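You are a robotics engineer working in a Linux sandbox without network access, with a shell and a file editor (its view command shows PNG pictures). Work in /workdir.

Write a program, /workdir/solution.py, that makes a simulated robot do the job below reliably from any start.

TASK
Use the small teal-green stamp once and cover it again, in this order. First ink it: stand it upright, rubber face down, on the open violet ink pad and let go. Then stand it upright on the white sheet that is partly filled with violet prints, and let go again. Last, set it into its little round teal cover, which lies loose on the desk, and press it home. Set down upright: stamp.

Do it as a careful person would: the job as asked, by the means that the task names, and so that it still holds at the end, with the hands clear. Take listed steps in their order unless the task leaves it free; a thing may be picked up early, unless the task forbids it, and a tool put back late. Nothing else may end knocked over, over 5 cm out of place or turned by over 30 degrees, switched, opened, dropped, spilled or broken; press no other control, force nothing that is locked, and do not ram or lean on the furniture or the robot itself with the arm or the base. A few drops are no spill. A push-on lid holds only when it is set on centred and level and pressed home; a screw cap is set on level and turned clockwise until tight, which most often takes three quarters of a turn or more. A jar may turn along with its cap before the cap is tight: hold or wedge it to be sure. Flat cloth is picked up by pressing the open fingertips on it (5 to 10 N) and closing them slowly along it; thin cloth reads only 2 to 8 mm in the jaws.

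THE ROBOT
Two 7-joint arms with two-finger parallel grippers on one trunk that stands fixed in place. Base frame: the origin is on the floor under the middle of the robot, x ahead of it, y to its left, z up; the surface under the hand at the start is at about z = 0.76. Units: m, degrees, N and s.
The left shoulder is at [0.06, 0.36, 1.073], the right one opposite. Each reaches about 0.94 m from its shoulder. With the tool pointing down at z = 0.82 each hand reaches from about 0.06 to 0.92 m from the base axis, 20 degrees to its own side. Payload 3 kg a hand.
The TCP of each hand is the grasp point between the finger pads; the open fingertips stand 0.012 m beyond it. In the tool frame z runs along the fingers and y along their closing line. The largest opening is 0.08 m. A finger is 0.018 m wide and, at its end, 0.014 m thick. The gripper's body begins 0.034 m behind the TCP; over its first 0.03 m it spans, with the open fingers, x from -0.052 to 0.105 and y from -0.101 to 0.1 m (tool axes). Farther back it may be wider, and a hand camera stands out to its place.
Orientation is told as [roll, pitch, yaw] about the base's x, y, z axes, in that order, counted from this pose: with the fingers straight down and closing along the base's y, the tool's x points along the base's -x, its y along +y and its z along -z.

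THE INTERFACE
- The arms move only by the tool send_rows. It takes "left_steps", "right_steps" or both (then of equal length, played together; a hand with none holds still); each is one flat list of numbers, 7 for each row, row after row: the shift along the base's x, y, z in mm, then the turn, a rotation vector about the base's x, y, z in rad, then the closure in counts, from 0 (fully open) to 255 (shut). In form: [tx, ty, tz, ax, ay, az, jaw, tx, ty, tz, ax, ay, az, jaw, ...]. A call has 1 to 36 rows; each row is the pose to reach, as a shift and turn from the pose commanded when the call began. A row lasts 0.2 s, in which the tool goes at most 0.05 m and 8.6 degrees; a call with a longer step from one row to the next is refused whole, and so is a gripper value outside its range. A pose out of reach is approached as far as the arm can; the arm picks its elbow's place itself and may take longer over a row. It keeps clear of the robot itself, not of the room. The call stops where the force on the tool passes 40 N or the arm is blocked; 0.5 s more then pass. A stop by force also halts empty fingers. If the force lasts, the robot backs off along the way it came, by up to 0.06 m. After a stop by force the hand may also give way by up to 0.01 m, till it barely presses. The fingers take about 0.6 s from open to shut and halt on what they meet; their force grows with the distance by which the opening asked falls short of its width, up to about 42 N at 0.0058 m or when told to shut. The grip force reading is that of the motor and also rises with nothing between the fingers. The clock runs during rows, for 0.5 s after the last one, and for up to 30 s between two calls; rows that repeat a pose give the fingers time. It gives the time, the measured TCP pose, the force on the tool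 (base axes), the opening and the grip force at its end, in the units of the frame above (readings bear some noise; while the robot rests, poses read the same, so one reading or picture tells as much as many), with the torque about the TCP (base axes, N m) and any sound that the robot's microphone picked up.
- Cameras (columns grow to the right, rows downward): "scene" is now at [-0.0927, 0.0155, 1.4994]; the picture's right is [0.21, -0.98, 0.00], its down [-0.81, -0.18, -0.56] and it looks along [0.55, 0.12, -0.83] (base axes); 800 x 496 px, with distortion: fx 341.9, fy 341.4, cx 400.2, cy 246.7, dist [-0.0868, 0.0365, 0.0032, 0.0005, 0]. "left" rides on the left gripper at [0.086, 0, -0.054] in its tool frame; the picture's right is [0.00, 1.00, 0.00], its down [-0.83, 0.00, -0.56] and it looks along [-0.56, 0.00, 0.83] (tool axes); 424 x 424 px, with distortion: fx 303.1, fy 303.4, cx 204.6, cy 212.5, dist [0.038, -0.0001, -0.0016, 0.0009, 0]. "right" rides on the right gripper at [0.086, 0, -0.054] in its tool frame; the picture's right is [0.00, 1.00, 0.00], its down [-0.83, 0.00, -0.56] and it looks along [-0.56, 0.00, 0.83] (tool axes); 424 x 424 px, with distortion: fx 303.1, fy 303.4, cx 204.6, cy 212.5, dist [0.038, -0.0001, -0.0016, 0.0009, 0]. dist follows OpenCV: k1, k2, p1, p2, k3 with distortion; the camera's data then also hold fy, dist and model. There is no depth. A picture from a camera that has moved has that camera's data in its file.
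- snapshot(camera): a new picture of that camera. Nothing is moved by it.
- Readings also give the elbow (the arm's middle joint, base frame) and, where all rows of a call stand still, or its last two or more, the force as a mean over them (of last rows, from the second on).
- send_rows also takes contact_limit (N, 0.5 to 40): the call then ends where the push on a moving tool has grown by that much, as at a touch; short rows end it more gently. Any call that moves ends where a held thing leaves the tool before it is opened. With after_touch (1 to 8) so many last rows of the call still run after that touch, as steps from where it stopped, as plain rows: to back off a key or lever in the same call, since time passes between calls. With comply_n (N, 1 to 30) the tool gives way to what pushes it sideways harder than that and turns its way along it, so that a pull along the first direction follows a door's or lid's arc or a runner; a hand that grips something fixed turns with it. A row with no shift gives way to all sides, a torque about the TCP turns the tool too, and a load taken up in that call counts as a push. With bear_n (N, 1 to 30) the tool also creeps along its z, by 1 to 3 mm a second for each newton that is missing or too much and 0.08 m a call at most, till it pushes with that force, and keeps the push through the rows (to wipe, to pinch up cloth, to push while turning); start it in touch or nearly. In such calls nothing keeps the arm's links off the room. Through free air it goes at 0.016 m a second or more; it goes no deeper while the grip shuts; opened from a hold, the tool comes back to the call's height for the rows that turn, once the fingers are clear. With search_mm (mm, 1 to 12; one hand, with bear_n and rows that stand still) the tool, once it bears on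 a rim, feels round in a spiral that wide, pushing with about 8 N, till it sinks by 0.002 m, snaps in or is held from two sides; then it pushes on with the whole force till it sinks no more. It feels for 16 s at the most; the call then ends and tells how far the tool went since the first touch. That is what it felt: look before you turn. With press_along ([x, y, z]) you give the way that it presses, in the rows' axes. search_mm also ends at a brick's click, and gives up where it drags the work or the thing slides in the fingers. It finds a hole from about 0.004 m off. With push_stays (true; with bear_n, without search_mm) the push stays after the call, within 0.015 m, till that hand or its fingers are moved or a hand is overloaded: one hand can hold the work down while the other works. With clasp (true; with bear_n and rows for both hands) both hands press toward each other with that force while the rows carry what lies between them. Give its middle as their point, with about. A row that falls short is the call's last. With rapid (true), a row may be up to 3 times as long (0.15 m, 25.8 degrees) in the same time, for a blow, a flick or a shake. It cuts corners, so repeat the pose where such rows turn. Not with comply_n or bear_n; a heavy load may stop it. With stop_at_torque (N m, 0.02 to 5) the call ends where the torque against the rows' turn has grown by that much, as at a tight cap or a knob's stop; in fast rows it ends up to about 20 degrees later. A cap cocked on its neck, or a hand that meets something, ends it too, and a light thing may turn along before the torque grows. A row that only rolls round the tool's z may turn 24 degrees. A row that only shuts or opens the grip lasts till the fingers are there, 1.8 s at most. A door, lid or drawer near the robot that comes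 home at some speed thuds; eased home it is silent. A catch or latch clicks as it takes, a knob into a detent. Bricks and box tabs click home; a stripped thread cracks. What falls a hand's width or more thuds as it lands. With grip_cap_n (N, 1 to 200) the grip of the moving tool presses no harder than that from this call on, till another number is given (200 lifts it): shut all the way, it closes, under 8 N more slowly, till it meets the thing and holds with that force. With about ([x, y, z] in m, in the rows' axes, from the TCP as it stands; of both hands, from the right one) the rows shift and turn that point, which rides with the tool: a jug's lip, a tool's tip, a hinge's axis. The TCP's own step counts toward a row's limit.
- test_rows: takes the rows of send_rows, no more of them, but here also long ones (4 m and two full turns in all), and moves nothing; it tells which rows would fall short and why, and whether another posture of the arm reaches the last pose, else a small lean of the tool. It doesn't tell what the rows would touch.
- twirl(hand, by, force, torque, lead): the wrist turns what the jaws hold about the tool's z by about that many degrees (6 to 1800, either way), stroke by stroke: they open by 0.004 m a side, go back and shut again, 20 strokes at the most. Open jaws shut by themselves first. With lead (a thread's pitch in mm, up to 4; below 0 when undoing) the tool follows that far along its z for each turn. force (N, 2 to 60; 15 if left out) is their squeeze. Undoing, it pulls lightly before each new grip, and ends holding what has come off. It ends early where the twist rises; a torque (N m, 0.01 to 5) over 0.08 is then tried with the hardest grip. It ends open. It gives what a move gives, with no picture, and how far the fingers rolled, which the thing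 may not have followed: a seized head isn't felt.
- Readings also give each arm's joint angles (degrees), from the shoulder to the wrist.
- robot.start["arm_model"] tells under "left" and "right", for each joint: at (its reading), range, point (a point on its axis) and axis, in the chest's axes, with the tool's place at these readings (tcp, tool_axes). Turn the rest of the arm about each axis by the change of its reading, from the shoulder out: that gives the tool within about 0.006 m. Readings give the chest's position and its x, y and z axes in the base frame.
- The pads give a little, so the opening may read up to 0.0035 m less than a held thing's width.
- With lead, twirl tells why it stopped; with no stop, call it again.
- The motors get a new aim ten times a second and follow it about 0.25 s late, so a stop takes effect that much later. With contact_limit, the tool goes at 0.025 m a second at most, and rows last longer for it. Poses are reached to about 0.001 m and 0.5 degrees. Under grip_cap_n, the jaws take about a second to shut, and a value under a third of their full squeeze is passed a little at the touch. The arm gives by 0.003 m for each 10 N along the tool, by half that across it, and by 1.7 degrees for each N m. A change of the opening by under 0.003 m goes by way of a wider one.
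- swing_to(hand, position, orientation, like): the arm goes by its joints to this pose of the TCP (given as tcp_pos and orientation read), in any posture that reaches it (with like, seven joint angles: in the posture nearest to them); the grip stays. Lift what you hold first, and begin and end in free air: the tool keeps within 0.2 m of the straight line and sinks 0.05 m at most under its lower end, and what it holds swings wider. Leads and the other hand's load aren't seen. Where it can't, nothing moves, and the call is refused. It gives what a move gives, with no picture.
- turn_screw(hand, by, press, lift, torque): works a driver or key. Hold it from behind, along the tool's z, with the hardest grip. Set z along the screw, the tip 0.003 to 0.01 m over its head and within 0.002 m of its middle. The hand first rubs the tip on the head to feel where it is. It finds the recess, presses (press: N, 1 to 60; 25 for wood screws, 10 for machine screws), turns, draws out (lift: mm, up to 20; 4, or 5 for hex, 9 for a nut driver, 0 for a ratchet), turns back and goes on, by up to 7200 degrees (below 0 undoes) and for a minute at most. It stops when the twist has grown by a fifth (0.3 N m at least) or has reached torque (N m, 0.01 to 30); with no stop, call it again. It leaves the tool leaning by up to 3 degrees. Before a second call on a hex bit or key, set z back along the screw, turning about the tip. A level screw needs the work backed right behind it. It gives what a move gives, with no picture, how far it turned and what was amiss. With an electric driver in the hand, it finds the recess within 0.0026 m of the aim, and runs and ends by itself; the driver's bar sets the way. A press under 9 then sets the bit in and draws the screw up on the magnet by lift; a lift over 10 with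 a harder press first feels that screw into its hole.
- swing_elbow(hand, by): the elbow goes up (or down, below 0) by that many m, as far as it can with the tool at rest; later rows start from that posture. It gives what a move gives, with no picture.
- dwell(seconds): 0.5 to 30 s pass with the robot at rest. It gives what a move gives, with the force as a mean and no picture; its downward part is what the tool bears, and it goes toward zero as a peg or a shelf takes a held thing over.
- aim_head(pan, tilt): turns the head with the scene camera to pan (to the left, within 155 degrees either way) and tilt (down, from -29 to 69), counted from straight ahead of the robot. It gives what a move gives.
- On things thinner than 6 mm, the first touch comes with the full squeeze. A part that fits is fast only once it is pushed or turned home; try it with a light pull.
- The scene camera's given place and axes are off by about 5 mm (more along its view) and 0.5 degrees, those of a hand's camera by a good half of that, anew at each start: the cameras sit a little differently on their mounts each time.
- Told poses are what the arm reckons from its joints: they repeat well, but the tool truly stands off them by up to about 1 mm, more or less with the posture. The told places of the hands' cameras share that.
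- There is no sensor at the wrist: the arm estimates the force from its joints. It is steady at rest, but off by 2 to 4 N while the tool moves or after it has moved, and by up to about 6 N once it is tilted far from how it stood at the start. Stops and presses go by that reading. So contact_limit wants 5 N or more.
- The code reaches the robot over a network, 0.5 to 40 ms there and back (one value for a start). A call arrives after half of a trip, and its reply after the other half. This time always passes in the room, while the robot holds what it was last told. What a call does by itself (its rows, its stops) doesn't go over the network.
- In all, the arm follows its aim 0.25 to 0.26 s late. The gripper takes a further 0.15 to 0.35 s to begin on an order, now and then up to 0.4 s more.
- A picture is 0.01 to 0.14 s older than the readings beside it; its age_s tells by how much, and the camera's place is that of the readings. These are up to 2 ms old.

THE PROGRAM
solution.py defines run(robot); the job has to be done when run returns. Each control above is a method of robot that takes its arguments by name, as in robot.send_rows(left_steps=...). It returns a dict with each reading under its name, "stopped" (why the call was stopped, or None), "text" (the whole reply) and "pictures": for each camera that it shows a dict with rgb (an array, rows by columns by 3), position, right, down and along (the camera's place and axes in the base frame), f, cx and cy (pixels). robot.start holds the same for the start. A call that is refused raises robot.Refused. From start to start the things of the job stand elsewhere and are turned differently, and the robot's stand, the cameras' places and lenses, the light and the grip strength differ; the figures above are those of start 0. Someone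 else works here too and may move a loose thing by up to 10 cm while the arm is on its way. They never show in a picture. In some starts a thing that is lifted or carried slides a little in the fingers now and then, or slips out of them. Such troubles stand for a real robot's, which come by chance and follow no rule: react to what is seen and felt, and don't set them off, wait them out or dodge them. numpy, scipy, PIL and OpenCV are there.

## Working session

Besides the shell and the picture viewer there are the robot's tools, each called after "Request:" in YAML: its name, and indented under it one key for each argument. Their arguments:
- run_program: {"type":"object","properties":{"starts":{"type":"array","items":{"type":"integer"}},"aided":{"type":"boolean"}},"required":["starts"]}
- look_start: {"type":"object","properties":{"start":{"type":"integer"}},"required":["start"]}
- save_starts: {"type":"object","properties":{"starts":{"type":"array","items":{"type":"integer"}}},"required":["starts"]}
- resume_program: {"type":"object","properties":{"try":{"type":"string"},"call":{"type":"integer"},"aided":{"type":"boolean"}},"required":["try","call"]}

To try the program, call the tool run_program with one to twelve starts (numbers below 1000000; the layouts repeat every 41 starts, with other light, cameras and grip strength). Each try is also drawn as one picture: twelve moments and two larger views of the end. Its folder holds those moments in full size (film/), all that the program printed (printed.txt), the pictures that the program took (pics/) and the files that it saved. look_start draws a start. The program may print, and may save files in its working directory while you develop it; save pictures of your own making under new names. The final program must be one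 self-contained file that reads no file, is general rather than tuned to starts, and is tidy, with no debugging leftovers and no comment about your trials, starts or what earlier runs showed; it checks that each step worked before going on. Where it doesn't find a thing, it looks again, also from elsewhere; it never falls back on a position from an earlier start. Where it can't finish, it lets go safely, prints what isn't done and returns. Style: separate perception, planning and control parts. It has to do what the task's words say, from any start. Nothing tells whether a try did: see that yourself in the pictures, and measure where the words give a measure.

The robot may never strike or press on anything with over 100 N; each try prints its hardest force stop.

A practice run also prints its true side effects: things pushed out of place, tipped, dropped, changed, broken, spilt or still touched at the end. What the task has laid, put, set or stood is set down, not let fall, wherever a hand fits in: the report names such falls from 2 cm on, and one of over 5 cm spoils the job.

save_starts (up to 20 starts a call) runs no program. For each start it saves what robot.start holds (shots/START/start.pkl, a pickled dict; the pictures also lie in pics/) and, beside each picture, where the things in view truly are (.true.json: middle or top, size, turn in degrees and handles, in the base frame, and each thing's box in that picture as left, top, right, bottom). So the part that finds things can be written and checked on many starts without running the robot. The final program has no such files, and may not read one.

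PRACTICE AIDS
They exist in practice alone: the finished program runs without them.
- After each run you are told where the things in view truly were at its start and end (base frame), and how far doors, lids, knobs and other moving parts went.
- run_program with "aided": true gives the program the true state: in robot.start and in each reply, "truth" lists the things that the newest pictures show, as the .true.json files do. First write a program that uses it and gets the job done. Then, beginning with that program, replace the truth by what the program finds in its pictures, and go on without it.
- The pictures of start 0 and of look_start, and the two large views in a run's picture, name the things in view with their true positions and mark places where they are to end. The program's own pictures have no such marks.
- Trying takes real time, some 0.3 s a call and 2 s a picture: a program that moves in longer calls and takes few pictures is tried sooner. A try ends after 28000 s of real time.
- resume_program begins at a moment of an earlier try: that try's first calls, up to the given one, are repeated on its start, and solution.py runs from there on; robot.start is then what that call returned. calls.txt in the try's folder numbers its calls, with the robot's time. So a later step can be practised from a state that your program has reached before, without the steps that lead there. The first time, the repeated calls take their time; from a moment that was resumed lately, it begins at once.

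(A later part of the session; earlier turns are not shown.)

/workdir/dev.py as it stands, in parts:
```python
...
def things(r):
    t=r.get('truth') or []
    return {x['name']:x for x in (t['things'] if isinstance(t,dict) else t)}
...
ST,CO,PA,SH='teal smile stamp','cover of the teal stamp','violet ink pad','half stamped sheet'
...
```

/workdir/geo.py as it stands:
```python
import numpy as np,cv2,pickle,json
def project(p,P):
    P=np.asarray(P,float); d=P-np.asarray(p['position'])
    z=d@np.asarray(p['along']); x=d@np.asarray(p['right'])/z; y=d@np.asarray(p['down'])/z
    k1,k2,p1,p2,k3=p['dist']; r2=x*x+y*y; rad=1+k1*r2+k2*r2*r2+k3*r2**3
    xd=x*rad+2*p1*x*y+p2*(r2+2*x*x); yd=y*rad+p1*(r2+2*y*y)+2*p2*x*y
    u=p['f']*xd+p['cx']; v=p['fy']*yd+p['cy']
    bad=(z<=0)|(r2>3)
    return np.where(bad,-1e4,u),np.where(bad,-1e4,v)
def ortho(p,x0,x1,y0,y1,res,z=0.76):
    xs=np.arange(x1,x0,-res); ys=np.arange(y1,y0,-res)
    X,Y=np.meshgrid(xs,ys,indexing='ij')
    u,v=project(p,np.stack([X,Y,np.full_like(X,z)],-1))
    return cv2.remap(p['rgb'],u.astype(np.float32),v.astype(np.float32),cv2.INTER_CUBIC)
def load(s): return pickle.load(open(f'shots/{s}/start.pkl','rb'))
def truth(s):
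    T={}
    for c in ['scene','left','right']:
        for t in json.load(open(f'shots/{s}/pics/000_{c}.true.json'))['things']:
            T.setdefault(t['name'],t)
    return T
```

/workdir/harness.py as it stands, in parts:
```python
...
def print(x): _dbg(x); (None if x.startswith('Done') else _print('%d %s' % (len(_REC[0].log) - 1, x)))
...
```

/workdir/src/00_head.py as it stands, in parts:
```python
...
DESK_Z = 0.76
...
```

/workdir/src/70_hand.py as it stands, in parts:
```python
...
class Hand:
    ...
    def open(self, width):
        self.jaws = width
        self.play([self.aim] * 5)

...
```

```bash
cd /workdir && cat src/70_hand.py src/80_job.py
```

```text
# ----------------------------------------------------------------------------
# Control: the robot's calls
# ----------------------------------------------------------------------------
ROWS_A_CALL = 20
SETTLING_ROWS = 3
GRIP_FORCE = 25.0
TOUCH_FORCE = 6.0
CREEP = 0.025               # the pace at which a row is a millimetre long


class Body:
    """The robot with its latest readings."""

    def __init__(self, robot):
        self.robot, self.readings = robot, robot.start
        self.sounds = ""

    def act(self, control, **arguments):
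        try:
            self.readings = getattr(self.robot, control)(**arguments)
        except self.robot.Refused as refusal:
            raise Trouble(f"the robot refused a move ({refusal})") from refusal
        self.sounds += "".join(line for line in self.readings["text"].splitlines() if line.startswith("heard"))
        return self.readings

    def picture(self, camera):
        return View.of(self.robot.snapshot(camera=camera)["pictures"][camera])


class Hand:
    """One arm with its gripper and camera."""

    def __init__(self, body, name):
        start = body.robot.start
        self.body, self.name = body, name
        self.arm = Arm(start["arm_model"][name], start["chest position"], start["chest axes"])
        self.aim = np.zeros(6)
        self.aim = self.pose
        self.jaws = FULL_OPENING
        told, tool = View.of(start["pictures"][name]), tool_axes(self.pose)
        self.camera_place, self.camera_axes = (told.position - self.pose[:3]) @ tool, tool.T @ told.axes
        self.correction = None

    def reading(self, what):
        return self.body.readings[f"{self.name}_{what}"]

    @property
    def pose(self):
        """The measured pose, with as many whole turns of yaw as the aim has."""
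        roll, pitch, yaw = self.reading("orientation")
        return make_poses(self.reading("tcp_pos"), yaw + 360 * round((self.aim[3] - yaw) / 360), pitch, roll)

    @property
    def holding(self):
        return self.jaws == 0 and self.reading("opening") > 0.010

    @property
    def twisted(self):
        """Whether the elbow has wandered far to one side, as it does over many moves."""
        return abs(self.reading("joint angles")[2]) > 45

    def planner(self, obstacles):
        return Planner(self.arm, np.radians(self.reading("joint angles")), self.aim, self.reading("opening"), obstacles)

    def dress(self, view):
        """A picture of this hand's camera, placed by the measured pose and with the fingers blanked."""
        tcp, tool = self.pose[:3], tool_axes(self.pose)
        view = replace(view, position=tcp + tool @ self.camera_place, axes=tool @ self.camera_axes)
        if self.correction is not None:
            view = view.corrected(self.correction)
        slack = 0.004 if self.correction is None else 0.0
        return view.without([tcp + corners @ tool.T for corners in finger_solids(self.reading("opening"), slack)])

    def look(self):
        return self.dress(self.body.picture(self.name))

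    def play(self, poses, **options):
        """Sends poses as rows. Tells why they were cut short, or None."""
        origin, counts = self.aim, float(np.clip(255 * (1 - self.jaws / FULL_OPENING), 0, 255))
        for first in range(0, len(poses), ROWS_A_CALL):
            part = np.array(poses[first:first + ROWS_A_CALL])
            turns = Rotation.from_matrix(tool_axes(part) @ tool_axes(self.aim).T).as_rotvec()
            rows = np.column_stack([1000 * (part[:, :3] - self.aim[:3]), turns, np.full(len(part), counts)])
            stopped = self.body.act("send_rows", **{f"{self.name}_steps": rows.ravel().tolist()}, **options)["stopped"]
            self.aim = self.pose if stopped else part[-1]
            if stopped:
                if "blocked" in stopped:
                    self.retrace(np.array([origin, *poses[:first + ROWS_A_CALL]]))
                return stopped
        return None

    def retrace(self, poses):
        """Goes back by a few of the poses among which the arm was stopped."""
        reached = np.argmin(leg_lengths(as_paths(poses, self.aim)))
        self.play(poses[:reached][:-4:-1])

    def move(self, path, pace=1.0, settle=SETTLING_ROWS, **options):
        """Follows a path, halting briefly at its corners. Tells why it was cut short, or None."""
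        poses, last = [], self.aim
        for goal in np.reshape(path, (-1, 6)):
            count = int(np.ceil(leg_lengths(np.array([last, goal]))[0] / pace - 1e-3))
            if count:
                poses += [*np.linspace(last, goal, count + 1)[1:], goal]
            last = goal
        return self.play(poses + [last] * settle, **options)

    def travel(self, path, pace=1.0, **options):
        """Follows a path through free air, and makes sure of having got there."""
        if path is None:
            raise Trouble(f"the {self.name} arm has no clear way")
        stopped = self.move(path, pace, **options)
        if stopped:
            raise Trouble(f"the {self.name} arm was {stopped}")
        miss, self.aim = np.linalg.norm((self.pose - self.aim)[:3]), self.pose
        if miss > 0.004:
            raise Trouble(f"the {self.name} arm fell short")

    def feel_to(self, pose):
        """Goes slowly to a pose close to things. Tells whether it got there without a touch."""
        stopped = self.move(pose, 0.08, contact_limit=10.0)
        self.aim = self.pose
        return not stopped

    def open(self, width):
        self.jaws = width
        self.play([self.aim] * 5)

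    def grip(self):
        """Shuts the jaws gently and tells the width of what they hold."""
        self.jaws = 0.0
        self.play([self.aim] * 7, grip_cap_n=GRIP_FORCE)
        return self.reading("opening")

    def touch_down(self, depth, force=TOUCH_FORCE):
        """Creeps down until it feels that force; False if there was nothing within that depth."""
        return bool(self.move(shifted(self.aim, -depth * UP), CREEP, settle=0, contact_limit=force))

    def dab(self, depth, gap=0.0):
        """Closes a gap, pushes down in one stroke and eases off. Tells whether it met something firm.

        Paper creeps away under a lingering light touch, so none is made.
        """
        near = shifted(self.aim, -max(gap - 0.001, 0) * UP)
        if self.play([near, near, shifted(self.aim, -(gap + depth) * UP)]):
            return self.holding
        give = self.pose[2] - self.aim[2]
        self.play([shifted(self.aim, (give + 0.001) * UP)])
        return give > 0.002

    def raise_elbow(self):
        self.body.act("swing_elbow", hand=self.name, by=0.2)
        self.aim = self.pose


# ----------------------------------------------------------------------------
# The job
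# ----------------------------------------------------------------------------
ATTEMPTS = 10
CARRY_PACE = 0.4
LINE_UP_GAP = 0.005
DAB_DEPTH = 0.006           # the arm gives by this much, and so presses with about 10 N
HOME_DEPTHS = (0.007, 0.013)
RIM_SHIFTS = np.array([(0, 0), (2, 0), (-2, 0), (0, 2), (0, -2)]) / 1000
CALIBRATION_LOOKS = ((0.26, 10.0, -45.0), (0.15, 34.0, -45.0), (0.15, 34.0, 45.0), (0.26, 22.0, 45.0))
CLOSE_LOOKS = ((0.22, 22.0, 0.0), (0.26, 32.0, 60.0), (0.26, 32.0, -60.0))


class Job:
    def __init__(self, robot):
        self.body = Body(robot)
        self.hand, self.other = Hand(self.body, "left"), Hand(self.body, "right")
        self.stamp, self.pad, self.sheet, self.cover = Stamp(), Pad(), Sheet(), Cover()
        self.map = None             # the obstacles, without the teal stamp
        self.clearings = None       # places where there is room to lay it down
        self.grasped = None         # the stamp in the tool's frame, as it was gripped
        self.held = None            # the same as it sits now
        self.cover_misses = 0

    @property
    def desk(self):
        return self.map.desk

    @property
    def capped(self):
        return "snap" in self.body.sounds

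    @property
    def carried(self):
        return in_base(self.held, self.hand.pose)

    def planner(self, hand=None):
        """A planner for an empty hand, which keeps clear of the stamp too."""
        obstacles = self.map
        if self.stamp.piece:
            top = self.stamp.piece.surface[..., 2].max()
            obstacles = obstacles.changed(self.stamp.piece.middle, 0.014, top - DESK_Z)
        return (hand or self.hand).planner(obstacles)

    # Looking around ---------------------------------------------------------
    def first_sight_of_desk(self):
        pictures = self.body.robot.start["pictures"]
        views = [View.of(pictures["scene"])] + [h.dress(View.of(pictures[h.name])) for h in (self.hand, self.other)]
        for pan in (0.0, 35.0, -35.0, None):
            desk = find_desk(views)
            if desk:
                return desk
            if pan is not None:
                self.body.act("aim_head", pan=pan, tilt=50.0)
                views.append(self.body.picture("scene"))
        raise Trouble("the desk is not in sight")

    def looks(self, stations):
        """Views from those stations (point, distance, lean, turn) that the empty hand can get to."""
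        for station in stations:
            if self.hand.twisted and self.desk.room(self.hand.pose[:3]) > 0.25:
                self.hand.raise_elbow()
            path = self.planner().route_to_view(*station)
            if path is not None:
                self.hand.travel(path)
                yield self.hand.look()

    def row_of_stations(self, ahead, distance, lean=10.0, turn=0.0):
        desk = self.desk
        return [(desk.place(desk.near + ahead, desk.wall - aside), distance, lean, turn)
                for aside in np.arange(0.18, 0.63, 0.11)]

    def search(self, thing, near=None):
        """Looks for a thing near a point or where it was last seen, then all over the desk from several sides."""
        near = thing.place if near is None else near
        stations = [] if near is None else [(near, *look) for look in CLOSE_LOOKS]
        stations += self.row_of_stations(0.14, 0.3, 25.0, -50.0) + self.row_of_stations(0.38, 0.3, 25.0, 50.0)[::-1]
        stations += self.row_of_stations(0.25, 0.42, 20.0, 30.0)
        views = []
        for view in self.looks(stations):
            views.append(view)
            if thing.find(views[-5:], self.desk):
                return
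        raise Trouble(f"{thing.name} is nowhere to be seen")

    def seek_stamp(self, near=None):
        lost = LostStamp(self.cover)
        self.search(lost, near)
        self.stamp.piece = lost.piece

    def calibrate(self, earlier=()):
        """Finds out how the camera sits on the hand, from views of the prints."""
        views = [*earlier, *self.looks((self.sheet.prints, *look) for look in CALIBRATION_LOOKS)]
        self.hand.correction = calibrate(views, self.sheet.prints)

    def make_room(self):
        """Parks the idle arm and brings the working one in front of the body."""
        self.other.travel(self.planner(self.other).route_to_rest(0.14))
        self.hand.travel(self.planner().route_to_rest(-0.14))
        self.hand.raise_elbow()

    def survey(self):
        self.map = Obstacles(self.first_sight_of_desk())
        self.make_room()
        views = list(self.looks(self.row_of_stations(0.25, 0.42)))
        if not views:
            raise Trouble("the arm has no way to look over the desk")
        self.map = Obstacles(find_desk(views) or self.desk)
        if not self.sheet.find(views, self.desk):
            self.search(self.sheet)
        self.calibrate(views[-2:])
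        if self.hand.correction is not None:
            views = [view.corrected(self.hand.correction) for view in views]
        self.map = Obstacles(self.desk, self.map.patch, tall_things(views, self.desk, self.map.patch))
        self.clearings = find_clearings(views, self.desk, self.map.patch)
        for view in views:
            for piece, _ in find_pieces(view, self.desk):
                self.map = self.map.changed(piece.middle, 0.024, 0.0)
        for thing in (self.pad, self.cover):
            if not thing.find(views, self.desk):
                self.search(thing)
        if not self.stamp.find(views, self.desk):
            self.seek_stamp()

    # Picking up -------------------------------------------------------------
    def plan_carry(self, plan):
        """What plan makes of the working hand's planner, after a change of hands if only the other is up to it."""
        carry = plan(self.planner())
        if carry is None and plan(self.planner(self.other)):
            self.hand, self.other = self.other, self.hand
            self.make_room()
            if self.hand.correction is None:
                self.calibrate()
            carry = plan(self.planner())
        if carry is None:
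            raise Trouble("neither arm has a way to move the stamp")
        return carry

    def spot_stamp(self):
        """Makes sure that the stamp is still under the open hand, and gives the exact pose for gripping it."""
        expected = self.stamp.piece
        found = self.stamp.find([self.cover.hidden_in(self.hand.look())], self.desk) and self.stamp.piece
        if not found or apart(found.middle, expected.middle) > 0.012 or found.axis @ expected.axis < 0.95:
            raise Trouble("the stamp is not where it was")
        return grasp_pose(found, *self.hand.aim[3:5])

    def take(self, approach):
        hand = self.hand
        hand.jaws = FALLEN_OPENING if self.stamp.piece.fallen else GRASP_OPENING
        hand.travel(approach)
        grasp = self.spot_stamp()
        hand.travel(shifted(grasp, 0.03 * UP), 0.5)
        if hand.feel_to(grasp):
            hand.feel_to(self.spot_stamp())
        elif not self.stamp.piece.fallen:
            raise Trouble("the hand met something on its way down to the stamp")
        if not 0.012 < hand.grip() < 0.027:
            hand.open(GRASP_OPENING)
            raise Trouble("the fingers missed the stamp")
        self.grasped = self.held = in_tool(self.stamp.piece, hand.pose)

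    def pick_up(self, target):
        """Takes the standing stamp and brings it to over the target."""
        carry = self.plan_carry(lambda planner: planner.carry(self.stamp.place, target.place, self.map))
        self.take(carry.approach)
        self.hand.travel([*carry.transfer[:-1], peeking_pose(carry.transfer[-1])], CARRY_PACE)

    def stand_up(self):
        """Sets the fallen stamp back on its face, or else lays it so that the next attempt can."""
        carry = self.plan_carry(lambda planner: planner.righting(self.stamp.piece, self.map)
                                or planner.relaying(self.stamp.piece, self.clearings, self.map))
        self.take(carry.approach)
        end = resting_pose(carry.transfer[-1], self.held, carry.goal)
        self.hand.travel([shifted(self.hand.aim, 0.02 * UP), shifted(end, 0.02 * UP)], CARRY_PACE)
        self.hand.feel_to(end)
        laid_flat = self.carried.tilt > 2 * SELF_RIGHTING
        self.let_go(carry.goal[2])
        if laid_flat or not self.stamp.find([self.hand.look()], self.desk):
            raise Trouble("the stamp does not stand yet")

    # Setting down -----------------------------------------------------------
    def look_holding(self):
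        """Sees how the stamp sits in the fingers now. Gives the view with the stamp blanked."""
        view, pose = self.hand.look(), self.hand.pose
        stamp = find_held_stamp(view, in_base(self.grasped, pose), tool_axes(pose))
        if stamp is None:
            self.put_back()
            raise Trouble("the stamp was not seen in the fingers")
        self.held = in_tool(stamp, pose)
        return view.without([stamp.surface])

    def hover_over(self, place):
        path = self.hand.planner(self.map).onward(place)
        if path is not None:
            self.hand.travel([*path[:-1], peeking_pose(path[-1])], CARRY_PACE)
        return path is not None

    def look_round(self, target):
        """Looks for the target under the lifted stamp, and then from a ring of places round about."""
        ring = iter(target.place + 0.08 * heading(np.arange(0.0, 360.0, 60.0)))
        views = [self.look_holding()]
        while not target.find(views, self.desk):
            if not any(self.hover_over(place) for place in ring):
                return False
            views.append(self.look_holding())
        return True

    def close_in(self, target):
        """Gets the stamp over the target as it lies now."""
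        for _ in range(4):
            if not self.look_round(target):
                break
            if apart(self.hand.aim, peeking_pose(placed(self.hand.aim, target.place))) < 0.02:
                return
            if not self.hover_over(target.place):
                break
        self.put_back()
        self.search(target)
        raise Trouble(f"{target.name} had to be sought with an empty hand")

    def line_up(self, target, offset, tolerance):
        """Holds the stamp upright with its foot that far from the target's place, making up for slides."""
        hand = self.hand
        for _ in range(3):
            stamp, foot = self.carried, target.place + offset
            if apart(stamp.foot, foot) < tolerance and abs(stamp.foot[2] - foot[2]) < 0.002:
                return
            pose = upright_pose(hand.aim, self.held, foot)
            if stamp.tilt < 2 or not hand.planner(self.map).is_clear(pose):
                pose = shifted(hand.aim, foot - stamp.foot)
            if not hand.feel_to(pose):
                raise Trouble("the stamp was stopped before it was lined up")
            view = self.look_holding()
            if target is self.cover and target.is_exposed(view) and not target.find([view], self.desk):
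                raise Trouble("the cover is no longer seen under the stamp")

    def height_over(self, target):
        return self.carried.foot[2] - target.place[2]

    def press_on(self, target):
        """Presses the rubber face on the pad or the sheet."""
        self.line_up(target, LINE_UP_GAP * UP, 0.004)
        if not self.hand.dab(DAB_DEPTH, self.height_over(target)) or self.height_over(target) > 0.005:
            raise Trouble(f"{target.name} was not felt where it should be")

    def seat_in_cover(self):
        """Lowers the stamp into the cover, a little to one side after a miss. False if it lands on the rim."""
        hand, rim = self.hand, COVER_RIM - COVER_FLOOR
        aside = RIM_SHIFTS[self.cover_misses % len(RIM_SHIFTS)] @ heading(hand.aim[3] + np.array([0.0, 90.0]))
        self.line_up(self.cover, aside + (rim + LINE_UP_GAP) * UP, 0.001)
        if not hand.touch_down(rim + LINE_UP_GAP + 0.012) or not hand.holding:
            raise Trouble("the cover was not felt")
        if not self.capped:
            self.look_holding()
        return self.capped or self.height_over(self.cover) < 0.0023

    def press_into_cover(self):
        """Presses the stamp home, and harder if no snap is heard. A miss may turn it in the fingers: it is put back."""
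        if self.seat_in_cover():
            for depth in HOME_DEPTHS:
                self.hand.dab(depth)
                if self.capped:
                    return
        self.cover_misses += 1
        self.put_back()
        raise Trouble("the cover did not snap on")

    def let_go(self, level):
        self.stamp.piece = Piece(COVERED_STAMP if self.capped else STAMP, np.append(self.carried.foot[:2], level), UP)
        self.hand.open(GRASP_OPENING)
        self.held = None
        self.hand.travel(shifted(self.hand.aim, HOVER * UP), 0.4)

    def put_back(self):
        """Stands the held stamp where it came from, or else right where it is."""
        origin = self.stamp.piece
        if self.hover_over(origin.foot):
            self.hand.feel_to(resting_pose(self.hand.aim, self.held, origin.foot))
        else:
            self.hand.touch_down(self.carried.level - DESK_Z + 0.01)
        self.let_go(origin.level)

    def confirm(self, target):
        seen = self.stamp.find([self.hand.look()], self.desk)
        if not (seen and (self.capped or target.bears(self.stamp.piece))):
            raise Trouble(f"the stamp is not seen standing on {target.name}")

    # The steps --------------------------------------------------------------
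    def back_off(self):
        """Lifts the hand clear, and finds the stamp again if the hand does not hold it."""
        hand = self.hand
        if hand.holding and not self.stamp.piece.fallen:
            hand.travel(raised(hand.aim, DESK_Z + CARRY_HEIGHTS[0] + GRASP_HEIGHT), 0.3)
            return
        if self.held:
            if hand.holding:
                hand.touch_down(self.carried.level - DESK_Z + 0.003)
            self.let_go(DESK_Z)
        hand.travel(raised(hand.aim, DESK_Z + CRUISE_HEIGHT), 0.4)
        self.seek_stamp(self.stamp.place)

    def set_on(self, target):
        if not self.hand.holding:
            self.pick_up(target)
        self.close_in(target)
        if target is self.cover:
            self.press_into_cover()
        else:
            self.press_on(target)
        self.let_go(DESK_Z if self.capped else target.place[2])

    def bring(self, target):
        """Stands the stamp on a target and lets go, trying again after what goes wrong."""
        for attempt in range(ATTEMPTS):
            try:
                if attempt:
                    self.back_off()
                if self.stamp.piece.fallen:
                    self.stand_up()
                if not self.capped:
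                    self.set_on(target)
                self.confirm(target)
                return
            except Trouble as trouble:
                print(f"On the way to {target.name}: {trouble}.")
        raise Trouble(f"{ATTEMPTS} attempts failed")

    def empty_hand(self):
        if self.hand.holding:
            self.put_back()

    def withdraw(self):
        if self.map:
            self.hand.travel(raised(self.hand.aim, DESK_Z + CRUISE_HEIGHT), 0.4)
            self.hand.travel(self.planner().route_to_rest(-0.14))


def run(robot):
    job = Job(robot)
    steps = [("ink the stamp", job.pad), ("stamp the sheet", job.sheet), ("cover the stamp", job.cover)]
    try:
        job.survey()
        while steps:
            job.bring(steps[0][1])
            print(f"Done: {steps.pop(0)[0]}.")
    except Trouble as trouble:
        print(f"Gave up: {trouble}. Not done: {', '.join(step for step, _ in steps)}.")
    for ending in (job.empty_hand, job.withdraw):
        try:
            ending()
        except Trouble as trouble:
            print(f"While getting the hand clear: {trouble}.")
```

```bash
cd /workdir && cat harness.py summ.py show.py track.py; ls runs | tail -30
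```

```text
# ---- practice only ----
import pickle as _pickle, time as _time, traceback as _traceback
np.set_printoptions(precision=1, suppress=True, linewidth=200)
_REC = [None]
_DBG = open('debug.txt', 'w'); _print = print
def _dbg(x): _print(x, file=_DBG, flush=True)
def print(x): _dbg(x); (None if x.startswith('Done') else _print('%d %s' % (len(_REC[0].log) - 1, x)))
class _Recorder:
    def __init__(s, robot):
        s._r = robot; s.start = robot.start; s.Refused = robot.Refused; s.log = [('start', {}, s._strip(robot.start))]
        s.truth = {}; s._note(robot.start)
    def _strip(s, reply):
        r = dict(reply); r['pictures'] = {c: {k: v for k, v in p.items() if k != 'rgb'} for c, p in reply.get('pictures', {}).items()}
        return r
    def _note(s, reply):
        t = reply.get('truth') or []
        for x in (t['things'] if isinstance(t, dict) else t): s.truth[x['name']] = x
    def __getattr__(s, name):
        f = getattr(s._r, name)
        def call(**k):
            r = f(**k); s.log.append((name, k, s._strip(r))); s._note(r)
            extra = [x for x in r['text'].split('\n') if x.startswith(('heard', 'stopped')) or 'reach' in x]
            if extra and name != 'swing_elbow': _dbg('   [%d %s] %s' % (len(s.log) - 1, name, ' | '.join(x[:90] for x in extra)))
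            return r
        return call
def _err(piece, name):
    t = _REC[0].truth.get(name)
    return '' if not t or piece is None else 'err %s true tilt %s' % (1000 * (piece.middle - t['centre']), t.get('tilt'))
def _wrap(cls, name, after):
    f = getattr(cls, name)
    def g(self, *a, **k):
        r = f(self, *a, **k); _dbg('  %3d %s %s' % (len(_REC[0].log) - 1, name, after(self, r, *a))); return r
    setattr(cls, name, g)
def _held(j, r):
    s = j.carried
    return 'foot %s axis %s sup %.2f open %.1f z %.1f tilt %.1f %s' % (1000 * j.held.foot, 57.3 * j.held.axis[:2], s.support, 1000 * j.hand.reading('opening'), 1000 * (s.foot[2] - DESK_Z), s.tilt, _err(s, 'teal smile stamp'))
_wrap(Job, 'look_holding', _held)
_wrap(Job, 'calibrate', lambda j, r, *a: None if j.hand.correction is None else 1000 * j.hand.correction)
_wrap(Job, 'plan_carry', lambda j, c, t: '%s pitch %d>%d yaw %d>%d z %.3f cost %d' % (j.hand.name, c.transfer[0, 4], c.transfer[-1, 4], c.transfer[0, 3], c.transfer[-1, 3], c.transfer[0, 2], c.cost))
Stamp.find = Cover.find = TealThing.find
_wrap(Stamp, 'find', lambda s, r, *a: 'stamp %s' % r + (' %s tilt %d sup %.2f %s' % (1000 * s.place, s.piece.tilt, s.piece.support, _err(s.piece, 'teal smile stamp')) if r else ''))
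_wrap(LostStamp, 'find', lambda s, r, *a: 'lost %s' % r + (' %s tilt %d level %.0f %s' % (1000 * s.place, s.piece.tilt, 1000 * (s.piece.level - DESK_Z), _err(s.piece, 'teal smile stamp')) if r else ''))
_wrap(Cover, 'find', lambda s, r, *a: 'cover %s' % r + (' %s sup %.2f %s' % (1000 * s.place, s.piece.support, _err(s.piece, 'cover of the teal stamp')) if r else ''))
_wrap(Pad, 'find', lambda s, r, *a: 'pad %s' % r + (' %s' % (1000 * s.place) if r else ''))
_wrap(Sheet, 'find', lambda s, r, *a: 'sheet %s' % r + (' %s' % (1000 * s.place) if r else ''))
_wrap(Hand, 'touch_down', lambda h, r, *a: '%s z %.1f F %s' % (r, 1000 * (h.pose[2] - DESK_Z), h.reading('ft_force')))
_wrap(Hand, 'dab', lambda h, r, *a: '%s z %.1f F %s' % (r, 1000 * (h.pose[2] - DESK_Z), _REC[0].log[-2][2].get(h.name + '_ft_force')))
_run = run
def run(robot):
    rec = _REC[0] = _Recorder(robot); t = _time.process_time()
    try: _run(rec)
    except Exception: print(_traceback.format_exc())
    finally:
        print('calls, pictures %d, cpu %.0f' % (sum(n == 'snapshot' for n, _, _ in rec.log), _time.process_time() - t))
        _pickle.dump(rec.log, open('log.pkl', 'wb'))
import sys,glob,pickle,numpy as np,re
from dev import things
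for d in sorted(sum([glob.glob('runs/'+a+'*') for a in sys.argv[1:]],[]),key=lambda d:(d[5:8],int(d.split('start')[1]))):
    t=open(d+'/debug.txt').read()
    plans=re.findall(r'plan_carry (\w)\w+ pitch (-?\d+)>(-?\d+).* z (\S+) cost (\d+)',t)
    print(d[5:],'done',t.count('Done:'),'snap',t.count('snap'),'thud',t.count('thud'),' '.join('%s%s%s/c%s'%(h,p,'' if p==q else '>'+q,c) for h,p,q,z,c in plans))
import sys,pickle,numpy as np
from dev import things
d=sys.argv[1]; a,b=map(int,sys.argv[2:4]); log=pickle.load(open('runs/'+d+'/log.pkl','rb')); h=sys.argv[4] if len(sys.argv)>4 else 'left'
for i in range(a,b+1):
    n,k,r=log[i]
    if n=='snapshot': print(i,n); continue
    rows=np.reshape(k.get(h+'_steps',np.zeros(7)),(-1,7)); t=things(r).get('teal smile stamp',{})
    print(i,n,len(rows),rows[-1].round(2).tolist(),{x:y for x,y in k.items() if 'steps' not in x},'tcp',r[h+'_tcp_pos'],r[h+'_orientation'],'F',r[h+'_ft_force'],'op',r[h+'_opening'],'J',r[h+'_joint angles'],t.get('centre'),t.get('tilt'),(r['stopped'] or '')[:40])
import sys,pickle,numpy as np
from dev import things
log=pickle.load(open('runs/'+sys.argv[1]+'/log.pkl','rb')); last={}
for i,(n,k,r) in enumerate(log):
    for name,t in things(r).items():
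        c=np.array(t['centre'])
        if name in last and np.linalg.norm(c-last[name][0])>0.004 and (len(sys.argv)<3 or sys.argv[2] in name): print(i,'(last seen %d)'%last[name][1],name,last[name][0],'->',c,'tilt',t.get('tilt'))
        last[name]=(c,i)
026_start21
026_start26
026_start27
026_start28
026_start34
026_start9
027_start15
027_start19
027_start20
027_start22
027_start23
027_start24
027_start25
027_start27
027_start28
027_start29
027_start30
027_start31
028_start22
028_start24
028_start3
028_start32
028_start33
028_start35
028_start36
028_start37
028_start38
028_start39
028_start4
028_start40
```

```bash
cd /workdir && python3 summ.py 028; for s in 24 3; do echo == $s; cat runs/028_start$s/debug.txt | cut -c1-170 | head -70; python3 track.py 028_start$s; done
```

```text
028_start3 done 1 snap 0 thud 0 l0/c23 l0/c10 l41>-36/c125
028_start4 done 3 snap 1 thud 0 l0/c15 l0/c10 l32/c62
028_start22 done 3 snap 1 thud 0 l0/c12 l0/c11 l0/c10 l-22>58/c102 l0/c13
028_start24 done 1 snap 0 thud 3 l0/c14 l0/c10
028_start32 done 3 snap 1 thud 0 l0/c19 l32/c70 l32/c43
028_start33 done 3 snap 1 thud 0 l-18/c31 l0/c11 l-22>58/c97 l0/c23 l0/c7 l-18/c28
028_start35 done 3 snap 1 thud 0 l0/c23 l0/c9 l0/c8 l0/c4 l0/c12
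028_start36 done 3 snap 1 thud 0 l0/c19 l-1>7/c8 l-22>58/c104 l0/c45 l0/c6 l0/c11
028_start37 done 3 snap 1 thud 0 l0/c20 l0/c11 l0/c10 l0/c11
028_start38 done 3 snap 1 thud 0 l0/c13 l0/c6 l0/c6 l0/c6 l0/c4 l0/c9
028_start39 done 3 snap 1 thud 0 l0/c13 l0/c9 l0/c9 l0/c12
028_start40 done 3 snap 1 thud 0 l0/c11 l0/c8 l0/c6 l0/c11
== 24
   13 find sheet True [ 601. -210.  760.]
   21 calibrate [-2.5 -1.8  2.  -1.7  3.  -3.9]
   21 find pad True [576. 150. 772.]
   21 find cover True [772.8  68.5 762. ] sup 0.92 err [-0.2 -0.5 -0.1] true tilt 0
   21 find stamp True [751.4 137.3 760. ] tilt 0 sup 1.00 err [-0.6 -0.7 -0.4] true tilt 0
   21 plan_carry left pitch 0>0 yaw -45>-45 z 0.824 cost 14
   23 find stamp True [752. 138. 760.] tilt 0 sup 0.97 err [-0.  -0.  -0.4] true tilt 0
   26 find stamp True [751.6 138.4 760. ] tilt 0 sup 0.97 err [-0.4  0.4 -0.4] true tilt 0
   31 look_holding foot [ 0.2  0.1 29.9] axis [-0. -0.] sup 1.00 open 18.8 z 34.2 tilt 0.4 err [-0.7  0.4 -0.1] true tilt 0
   31 find pad True [576. 148. 772.]
   33 look_holding foot [ 0.4  0.1 29.8] axis [-0.2 -0.1] sup 1.00 open 18.6 z 16.8 tilt 0.5 err [-1.   0.5 -0.5] true tilt 0
   35 dab True z 42.6 F [-4.3, 1.7, 12.8]
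   38 find stamp True [576.2 147.9 772. ] tilt 0 sup 1.00 err [ 0.2 -0.1 -0.4] true tilt 0
Done: ink the stamp.
   38 plan_carry left pitch 0>0 yaw -45>-45 z 0.824 cost 10
   40 find stamp True [576.2 148.  772. ] tilt 0 sup 1.00 err [ 0.2  0.  -0.4] true tilt 0
   43 find stamp True [576.  148.2 772. ] tilt 0 sup 1.00 err [ 0.   0.2 -0.4] true tilt 0
   [46 send_rows] heard: thud, thud | stopped in row 11 (left hand): the held thing left the tool; the commanded pose is now the
On the way to the printed sheet: the left arm was stopped in row 11 (left hand): the held thing left the tool; the commanded pose is now the measured one.
   [47 send_rows] heard: thud
   51 find lost False
   53 find lost False
   55 find lost False
   57 find lost False
   59 find lost False
   61 find lost False
   63 find lost False
   65 find lost False
   67 find lost False
   69 find lost False
   71 find lost False
   73 find lost False
   75 find lost False
   77 find lost False
   79 find lost False
   81 find lost False
   83 find lost False
   85 find lost False
On the way to the printed sheet: the teal stamp is nowhere to be seen.
   88 find lost False
   90 find lost False
   92 find lost False
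   94 find lost False
   96 find lost False
   98 find lost False
  100 find lost False
  102 find lost False
  104 find lost False
  106 find lost False
  108 find lost False
  110 find lost False
  112 find lost False
  114 find lost False
  116 find lost False
  118 find lost False
  120 find lost False
  122 find lost False
On the way to the printed sheet: the teal stamp is nowhere to be seen.
  125 find lost False
  127 find lost False
  129 find lost False
  131 find lost False
  133 find lost False
  135 find lost False
  137 find lost False
  139 find lost False
  141 find lost False
  143 find lost False
  145 find lost False
  147 find lost False
29 (last seen 28) teal smile stamp [0.752 0.138 0.78 ] -> [0.581 0.145 0.814] tilt 0
32 (last seen 31) teal smile stamp [0.581 0.145 0.814] -> [0.577 0.148 0.797] tilt 0
34 (last seen 33) teal smile stamp [0.577 0.148 0.797] -> [0.577 0.148 0.792] tilt 0
46 (last seen 45) teal smile stamp [0.576 0.148 0.792] -> [0.986 0.069 0.044] tilt 126
47 (last seen 46) teal smile stamp [0.986 0.069 0.044] -> [0.853 0.044 0.011] tilt 101
== 3
   13 find sheet True [535.  309.9 760. ]
   21 calibrate [ 0.1 -2.2  1.7 -1.5  5.7 -2.1]
   21 find pad True [550.  642.9 772. ]
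   21 find cover True [694.4 638.2 762. ] sup 1.00 err [-0.6  1.2 -0.1] true tilt 0
   21 find stamp True [216.5 698.1 760. ] tilt 0 sup 0.95 err [-0.5  0.1 -0.4] true tilt 0
   21 plan_carry left pitch 0>0 yaw 135>135 z 0.824 cost 23
   23 find stamp True [216.4 697.8 760. ] tilt 0 sup 0.97 err [-0.6 -0.2 -0.4] true tilt 0
   26 find stamp True [216.4 697.6 760. ] tilt 0 sup 0.98 err [-0.6 -0.4 -0.4] true tilt 0
   31 look_holding foot [ 0.5  0.3 29.8] axis [-0.4 -0.2] sup 1.00 open 18.4 z 33.8 tilt 0.7 err [-0.5  0.5  0.4] true tilt 1
   31 find pad True [550.  642.9 772. ]
   33 look_holding foot [ 0.2  0.7 29.9] axis [-0.3 -1. ] sup 1.00 open 18.4 z 16.9 tilt 1.2 err [-0.3  0.2  0.5] true tilt 1
   35 dab True z 43.1 F [-3.0, -2.1, 13.5]
   38 find stamp True [549.2 643.9 772. ] tilt 0 sup 1.00 err [-0.8  0.9 -0.4] true tilt 0
Done: ink the stamp.
   38 plan_carry left pitch 0>0 yaw 135>90 z 0.824 cost 10
   40 find stamp True [549.3 643.9 772. ] tilt 0 sup 0.98 err [-0.7  0.9 -0.4] true tilt 0
   43 find stamp True [548.6 644.4 772. ] tilt 0 sup 1.00 err [-1.4  1.4 -0.4] true tilt 0
   [46 send_rows] stopped in row 11 (left hand): the held thing left the tool; the commanded pose is now the
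On the way to the printed sheet: the left arm was stopped in row 11 (left hand): the held thing left the tool; the commanded pose is now the measured one.
   51 find lost False
   53 find lost True [541.8 503.5 774.2] tilt 101 level 0 err [-0.4  0.5 -0.5] true tilt 101
   53 plan_carry left pitch 41>-36 yaw 128>83 z 0.796 cost 125
   55 find stamp True [541.8 503.5 774.2] tilt 101 sup 0.00 err [-0.4  0.5 -0.5] true tilt 101
   [57 send_rows] stopped in row 3 (left hand): the force on the tool changed by as much as was asked; the c
On the way to the printed sheet: the fingers missed the stamp.
   63 find lost False
   65 find lost True [550.  509.4 773.3] tilt 94 level 0 err [1.3 0.4 0.8] true tilt 101
On the way to the printed sheet: neither arm has a way to move the stamp.
   68 find lost False
   70 find lost True [549.6 510.2 773.3] tilt 94 level 0 err [0.8 1.  0.8] true tilt 101
On the way to the printed sheet: neither arm has a way to move the stamp.
   73 find lost False
   75 find lost True [549.3 509.7 774.2] tilt 101 level 0 err [ 0.9  0.5 -0.5] true tilt 101
On the way to the printed sheet: neither arm has a way to move the stamp.
   78 find lost False
   80 find lost True [548.7 509.2 774.2] tilt 101 level 0 err [ 0.5  0.2 -0.5] true tilt 101
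On the way to the printed sheet: neither arm has a way to move the stamp.
   83 find lost False
   85 find lost True [549.5 509.5 773.4] tilt 95 level 0 err [0.8 0.4 0.6] true tilt 101
On the way to the printed sheet: neither arm has a way to move the stamp.
   88 find lost False
   90 find lost True [549.5 509.5 773.5] tilt 95 level 0 err [0.9 0.6 0.5] true tilt 101
On the way to the printed sheet: neither arm has a way to move the stamp.
   93 find lost False
   95 find lost True [549.  509.5 774.2] tilt 101 level 0 err [ 0.7  0.3 -0.5] true tilt 101
On the way to the printed sheet: neither arm has a way to move the stamp.
   98 find lost False
  100 find lost True [549.4 509.3 773.4] tilt 95 level 0 err [0.8 0.4 0.6] true tilt 101
On the way to the printed sheet: neither arm has a way to move the stamp.
Gave up: 10 attempts failed. Not done: stamp the sheet, cover the stamp.
calls, pictures 35, cpu 50
29 (last seen 28) teal smile stamp [0.217 0.698 0.78 ] -> [0.45  0.659 0.813] tilt 1
30 (last seen 29) teal smile stamp [0.45  0.659 0.813] -> [0.546 0.646 0.813] tilt 1
32 (last seen 31) teal smile stamp [0.546 0.646 0.813] -> [0.55  0.643 0.796] tilt 1
34 (last seen 33) teal smile stamp [0.55  0.643 0.796] -> [0.551 0.644 0.792] tilt 0
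46 (last seen 45) teal smile stamp [0.55  0.643 0.792] -> [0.53  0.518 0.771] tilt 101
51 (last seen 22) cream heart stamp [0.516 0.504 0.782] -> [0.513 0.501 0.782] tilt 0
51 (last seen 22) cover of the cream stamp [0.516 0.504 0.763] -> [0.513 0.501 0.763] tilt 0
```

```bash
cd /workdir && cat slides.py; echo ----; cat slides2.py; echo ---; cat dev.py | head -40
```

```text
import sys,pickle,numpy as np,os
from dev import *
for d in sys.argv[1:]:
    if not os.path.exists(d+'/log.pkl'): continue
    log=pickle.load(open(d+'/log.pkl','rb')); last=None; out=[]; tc=0
    for i,(n,k,r) in enumerate(log):
        if n!='send_rows': continue
        h='left' if 'left_steps' in k else 'right'; t=things(r).get(ST)
        if k[h+'_steps'][-1]<255: last=None; continue
        if not t: continue
        o=r[h+'_orientation']; pose=np.array([*r[h+'_tcp_pos'],o[2],o[1],o[0]])
        rel=1000*(np.array(t['centre'])-pose[:3]); op=1000*r[h+'_opening']
        if last is not None:
            tc+=r['time']-last[2]
            if abs(op-last[1])>0.25 or abs(rel[2]-last[0][2])>1.6: out.append('%d:%s'%(i,'OUT' if op<5 else 'dz%.1f dop%.1f'%(rel[2]-last[0][2],op-last[1])))
        last=(rel,op,r['time']) if op>5 else None
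    print(d[5:],'held %.0fs'%tc,' | '.join(out))
----
import sys,pickle,numpy as np,os
from dev import *
for a in sys.argv[1:]:
    d,calls=a.split(':'); log=pickle.load(open('runs/'+d+'/log.pkl','rb'))
    for i in map(int,calls.split(',')):
        n,k,r=log[i]; h='left' if 'left_steps' in k else 'right'; t=things(r).get(ST)
        o=r[h+'_orientation']; pose=np.array([*r[h+'_tcp_pos'],o[2],o[1],o[0]])
        print(d,i,(1000*(np.array(t['centre'])-pose[:3])@tool_axes(pose)).round(1),r[h+'_opening'],o,{x:y for x,y in t.items() if x not in('name','centre','box','size')})
---
import glob,pickle,json,numpy as np,cv2
src=''.join(open(f).read() for f in sorted(glob.glob('/workdir/src/*.py')))
exec(compile(src,'sol','exec'))
from geo import load,truth
def true_desk(T):
    c=np.array(T['half stamped sheet']['own_corners']); turn=bearing(c[3]-c[0])-7.0
    m=c.mean(0); a=m@heading(turn); l=m@heading(turn+90)
    return turn,a-0.623+0.44,a-0.623+1.0,l+0.591
np.set_printoptions(precision=3,suppress=True,linewidth=200)
import os
def runlog(d):
    log=pickle.load(open(d+'/log.pkl','rb'))
    fs=sorted(glob.glob(d+'/pics/*.png'),key=lambda f:int(os.path.basename(f).split('_')[0]))
    rest=[f for f in fs if not os.path.basename(f).startswith('000_')]
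    for c,p in log[0][2]['pictures'].items(): p['rgb']=cv2.imread(f'{d}/pics/000_{c}.png')[...,::-1].copy()
    for n,k,r in log[1:]:
        for c,p in r['pictures'].items():
            f=rest.pop(0); assert c in f,(f,c); p['rgb']=cv2.imread(f)[...,::-1].copy(); p['file']=f
    return log
class Fake:
    class Refused(Exception): pass
    def __init__(s,start): s.start=start
def things(r):
    t=r.get('truth') or []
    return {x['name']:x for x in (t['things'] if isinstance(t,dict) else t)}
def shots(d,corr=None):
    """[(camera, view, truth, readings, file)] for each snapshot."""
    log=runlog(d); body=Body(Fake(log[0][2])); H={n:Hand(body,n) for n in ('left','right')}; T=things(log[0][2]); out=[]
    for n,c in (corr or {}).items(): H[n].correction=c
    for n,k,r in log[1:]:
        T={**T,**things(r)}
        if n=='snapshot':
            c=k['camera']; v=View.of(r['pictures'][c])
            out.append((c,H[c].dress(v) if c in H else v,T,body.readings,r['pictures'][c]['file']))
        elif 'left_tcp_pos' in r: body.readings=r
    return out
def save(name,im): cv2.imwrite('/workdir/v/'+name+'.png',np.clip(im,0,255).astype(np.uint8)[...,::-1] if im.ndim==3 else np.clip(im,0,255).astype(np.uint8))
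def tile(ims,cols):
    ims=list(ims); h=max(i.shape[0] for i in ims); w=max(i.shape[1] for i in ims)
    ims=[np.pad(i,((0,h-i.shape[0]),(0,w-i.shape[1]),(0,0))) for i in ims]
```

```bash
cd /workdir && cat > outs.py <<'E'
import sys,pickle,numpy as np,glob,os
from dev import *
for d in sorted(sum([glob.glob('runs/'+a+'*') for a in sys.argv[1:]],[])):
    if not os.path.exists(d+'/log.pkl'): continue
    log=pickle.load(open(d+'/log.pkl','rb'))
    for i,(n,k,r) in enumerate(log):
        if 'left the tool' in (r.get('stopped') or ''):
            h='left' if 'left_steps' in k else 'right'
            tcp=np.array(r[h+'_tcp_pos'])
            ts=[things(x[2]).get(ST) for x in log[i:i+8]]; ts=[t for t in ts if t]
            if not ts: print(d,i,'no truth'); continue
            caps=[x[1].get('grip_cap_n') for x in log[:i] if x[1].get('grip_cap_n')]
            rows=np.reshape(k[h+'_steps'],(-1,7))
            print(d[5:],i,r['stopped'][11:17],'cap',caps[-1],'z %.0f'%(1000*(tcp[2]-DESK_Z-0.03)),'pitch %.0f'%r[h+'_orientation'][1],'off',(1000*(np.array(ts[0]['centre'])-tcp)[:2]).round(),'final',(1000*(np.array(ts[-1]['centre'])-tcp)[:2]).round(),'z %.0f'%(1000*(ts[-1]['centre'][2]-DESK_Z)),'tilt',ts[-1].get('tilt'))
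E
python3 outs.py 0; ls runs/028_start24 runs/028_start24/film; python3 show.py 028_start24 44 48
```

```text
runs/028_start24:
calls.txt
debug.txt
film
film.png
log.pkl
pics
printed.txt
solution.py

runs/028_start24/film:
00_0s.png
01_26s.png
02_59s.png
03_84s.png
04_108s.png
05_138s.png
06_164s.png
07_206s.png
08_257s.png
09_319s.png
10_400s.png
11_482s.png
44 send_rows 5 [0.04, 0.41, 0.6, -0.0, 0.0, -0.0, 95.62] {'contact_limit': 10.0} tcp [0.5752, 0.1482, 0.8025] [0.1, -0.2, -44.7] F [-0.3, -0.1, -0.7] op 0.0496 J [10.8, 28.4, 10.7, 125.0, -11.1, 27.2, -14.6] [0.576, 0.148, 0.792] 0 
45 send_rows 7 [0.0, 0.0, 0.0, 0.0, 0.0, 0.0, 255.0] {'grip_cap_n': 25.0} tcp [0.5752, 0.1482, 0.8025] [0.1, -0.2, -44.7] F [-0.7, -0.6, -1.0] op 0.0186 J [10.8, 28.4, 10.7, 125.0, -11.1, 27.2, -14.6] [0.576, 0.148, 0.792] 0 
46 send_rows 20 [20.6, -250.98, 21.5, 0.0, 0.0, -0.01, 255.0] {} tcp [0.5825, 0.0583, 0.8237] [0.0, 0.2, -45.1] F [-1.3, 0.4, -0.3] op 0.0 J [17.6, 31.4, 12.3, 115.0, -11.2, 34.8, -7.7] [0.986, 0.069, 0.044] 126 stopped in row 11 (left hand): the held 
47 send_rows 5 [0.0, 0.0, 0.0, 0.0, 0.0, 0.0, 95.62] {} tcp [0.5826, 0.0592, 0.8234] [0.0, 0.2, -45.1] F [-1.1, 0.2, -0.4] op 0.0504 J [17.6, 31.4, 12.2, 115.1, -11.2, 34.8, -7.7] [0.853, 0.044, 0.011] 101 
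48 send_rows 8 [0.0, 0.0, 55.0, 0.0, 0.0, 0.0, 95.62] {} tcp [0.5826, 0.0594, 0.8787] [0.0, 0.2, -45.1] F [-0.1, 0.2, -2.4] op 0.0504 J [16.5, 25.1, 13.9, 115.5, -9.0, 40.6, -9.1] [0.853, 0.044, 0.011] 101 Traceback (most recent call last):
  File "/workdir/outs.py", line 6, in <module>
    for i,(n,k,r) in enumerate(log):
          ^^^^^^^
ValueError: not enough values to unpack (expected 3, got 2)
```

```bash
cd /workdir && sed -i 's/^    for i,(n,k,r) in enumerate(log):/    if len(log[0])<3: continue\n    for i,(n,k,r) in enumerate(log):/' outs.py && python3 outs.py 0; cat e4.py; cat runs/028_start24/calls.txt | sed -n 44,50p | cut -c1-200; python3 - <<'E'
import pickle
log=pickle.load(open('/workdir/runs/028_start24/log.pkl','rb'))
print(log[46][2]['text'][:1500]); print(log[45][2]['time'],log[46][2]['time'],log[47][2]['time'])
E
```

```text
019_start2 45 row 8  cap 25.0 z 26 pitch -0 off [-31.   6.] final [-31.   6.] z 11 tilt 101
021_start3 30 row 9  cap 25.0 z 26 pitch -0 off [-67.  70.] final [-67.  70.] z 11 tilt 101
022_start2 45 row 19 cap 25.0 z 26 pitch 0 off [-22.  67.] final [-22.  67.] z 20 tilt 0
022_start2 73 row 20 cap 25.0 z 26 pitch 0 off [-12. -21.] final [-12. -21.] z 20 tilt 0
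022_start2 86 row 8  cap 25.0 z 26 pitch 0 off [-41. -50.] final [-41. -50.] z 20 tilt 0
022_start5 45 row 16 cap 25.0 z 25 pitch 0 off [-9. 65.] final [-9. 65.] z 20 tilt 0
022_start7 52 row 14 cap 25.0 z 27 pitch 0 off [ 12. -68.] final [ 12. -68.] z 20 tilt 0
022_start8 62 row 16 cap 25.0 z 27 pitch 0 off [-16. -60.] final [-16. -60.] z 20 tilt 0
022_start9 45 row 11 cap 25.0 z 26 pitch -0 off [ 1. 30.] final [ 1. 30.] z 11 tilt 101
022_start9 183 row 16 cap 25.0 z 26 pitch 32 off [46.  8.] final [46.  8.] z 20 tilt 0
026_start13 29 row 18 cap 25.0 z 26 pitch -0 off [ 6. 56.] final [ 6. 56.] z 20 tilt 0
026_start21 45 row 20 cap 25.0 z 26 pitch -0 off [-2. 70.] final [-2. 70.] z 20 tilt 0
026_start21 77 row 19 cap 25.0 z 27 pitch -0 off [-36. -62.] final [-36. -62.] z 20 tilt 0
026_start26 45 row 18 cap 25.0 z 25 pitch 0 off [-5. 69.] final [-5. 69.] z 20 tilt 0
027_start22 101 row 16 cap 25.0 z 26 pitch 0 off [ 40. -63.] final [ 40. -63.] z 20 tilt 0
027_start23 46 row 19 cap 25.0 z 27 pitch 0 off [-17.  56.] final [-17.  56.] z 20 tilt 0
027_start24 63 row 10 cap 25.0 z 26 pitch 0 off [-32. -26.] final [-32. -26.] z 11 tilt 101
027_start27 47 row 3  cap 25.0 z 26 pitch -0 off [-6. 31.] final [-6. 31.] z 20 tilt 0
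027_start30 63 row 20 cap 25.0 z 26 pitch 0 off [ 10. -36.] final [ 10. -36.] z 20 tilt 0
028_start22 62 row 20 cap 25.0 z 34 pitch -0 off [-66.  13.] final [-66.  13.] z 11 tilt 101
028_start24 46 row 11 cap 25.0 z 34 pitch 0 off [403.  11.] final [270. -14.] z -749 tilt 101
028_start3 46 row 11 cap 25.0 z 34 pitch 0 off [-35. -33.] final [-35. -33.] z 11 tilt 101
028_start33 45 row 12 cap 25.0 z 34 pitch -1 off [-22. 157.] final [ 46. 166.] z 11 tilt 101
028_start33 82 row 12 cap 25.0 z 34 pitch 0 off [17. 70.] final [17. 70.] z 20 tilt 0
028_start35 55 row 4  cap 25.0 z 34 pitch -0 off [-2. 18.] final [-2. 18.] z 20 tilt 0
028_start36 29 row 20 cap 25.0 z 34 pitch 0 off [ 18. 169.] final [ 71. 114.] z 11 tilt 101
028_start38 45 row 18 cap 25.0 z 34 pitch 0 off [-16.  70.] final [-16.  70.] z 20 tilt 0
028_start38 60 row 9  cap 25.0 z 34 pitch -0 off [-4. 28.] final [-4. 28.] z 20 tilt 0
028_start38 75 row 15 cap 25.0 z 34 pitch -0 off [-4. 14.] final [-4. 14.] z 20 tilt 0
028_start39 45 row 18 cap 25.0 z 34 pitch -0 off [ 9. 70.] final [ 9. 70.] z 20 tilt 0


# drop experiment
class _Spot(Thing):
    name = 'spot'
    def __init__(s, p): s.place = np.array(p, float)
def _truth(n): return np.array(_REC[0].truth[n]['centre'])
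def _drops(job):
    pad = _REC[0].truth['violet ink pad']; along = heading(pad['yaw'])
    lid = _truth('lid of the violet ink pad') * [1, 1, 0] + DESK_Z * UP
    c = job.cover.place
    return [('lid', lid), ('cover3', c + [0.003, 0, 0]), ('cover6', lambda: job.cover.place + [0, 0.006, 0]), ('cover10', lambda: job.cover.place + [-0.01, 0, 0]),
            ('padedge', job.pad.place + 0.047 * along), ('padedge2', job.pad.place + 0.036 * heading(pad['yaw'] + 90))]
def run(robot):
    job = Job(robot); job.survey()
    for name, place in _drops(job):
        place = place() if callable(place) else place
        try:
            try: job.pick_up(_Spot(place))
            except Trouble as e: print('again'); job.back_off(); job.pick_up(_Spot(place))
            pass; job.hand.travel(placed(job.hand.aim, np.append(place[:2], job.hand.aim[2])), 0.3)
            job.hand.open(0.034)
            t = _REC[0].truth['teal smile stamp']; print('DROP %s -> %s tilt %s z %s' % (name, 1000 * (np.array(t['centre']) - place), t['tilt'], t['foot_top_z']))
        except Trouble as e: print('setup trouble %s' % e)
        for k in range(4):
            try:
                job.back_off()
                if job.stamp.piece.fallen: job.stand_up()
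                break
            except Trouble as e: print('trouble %s' % e)
        else: return
44 73.5 s send_rows
45 76.6 s send_rows
46 79.2 s send_rows
47 81.1 s send_rows
48 83.2 s send_rows
49 84.3 s send_rows
50 86.3 s send_rows
time: 79.2
left_tcp_pos: [0.5825, 0.0583, 0.8237]
left_orientation: [0.0, 0.2, -45.1]
left_ft_force: [-1.3, 0.4, -0.3]
left_torque: [-0.08, -0.01, 0.1]
left_opening: 0.0
left_gripper_force: 6.7
left_joint angles: [17.6, 31.4, 12.3, 115.0, -11.2, 34.8, -7.7]
left_elbow: [0.2771, 0.2719, 1.3011]
right_tcp_pos: [0.4199, -0.5003, 1.1025]
right_orientation: [0.0, 0.0, 0.0]
right_ft_force: [0.6, -0.4, -0.3]
right_torque: [-0.1, 0.15, -0.1]
right_opening: 0.08
right_gripper_force: 0.0
right_joint angles: [-6.4, -31.0, -13.1, 143.6, -7.3, 66.9, -14.8]
right_elbow: [-0.0352, -0.368, 1.3851]
left joints allow a turn about the tool's z of: [230.0, -170.0]
chest position: [0.0002, -0.0007, 1.073]
chest axes: [[1.0, -0.0001, -0.0001], [0.0001, 1.0, 0.0007], [0.0001, -0.0007, 1.0]]
head pan, tilt: [-17.5, 43.7]
heard: thud, thud
stopped in row 11 (left hand): the held thing left the tool; the commanded pose is now the measured one
76.6 79.2 81.1
```

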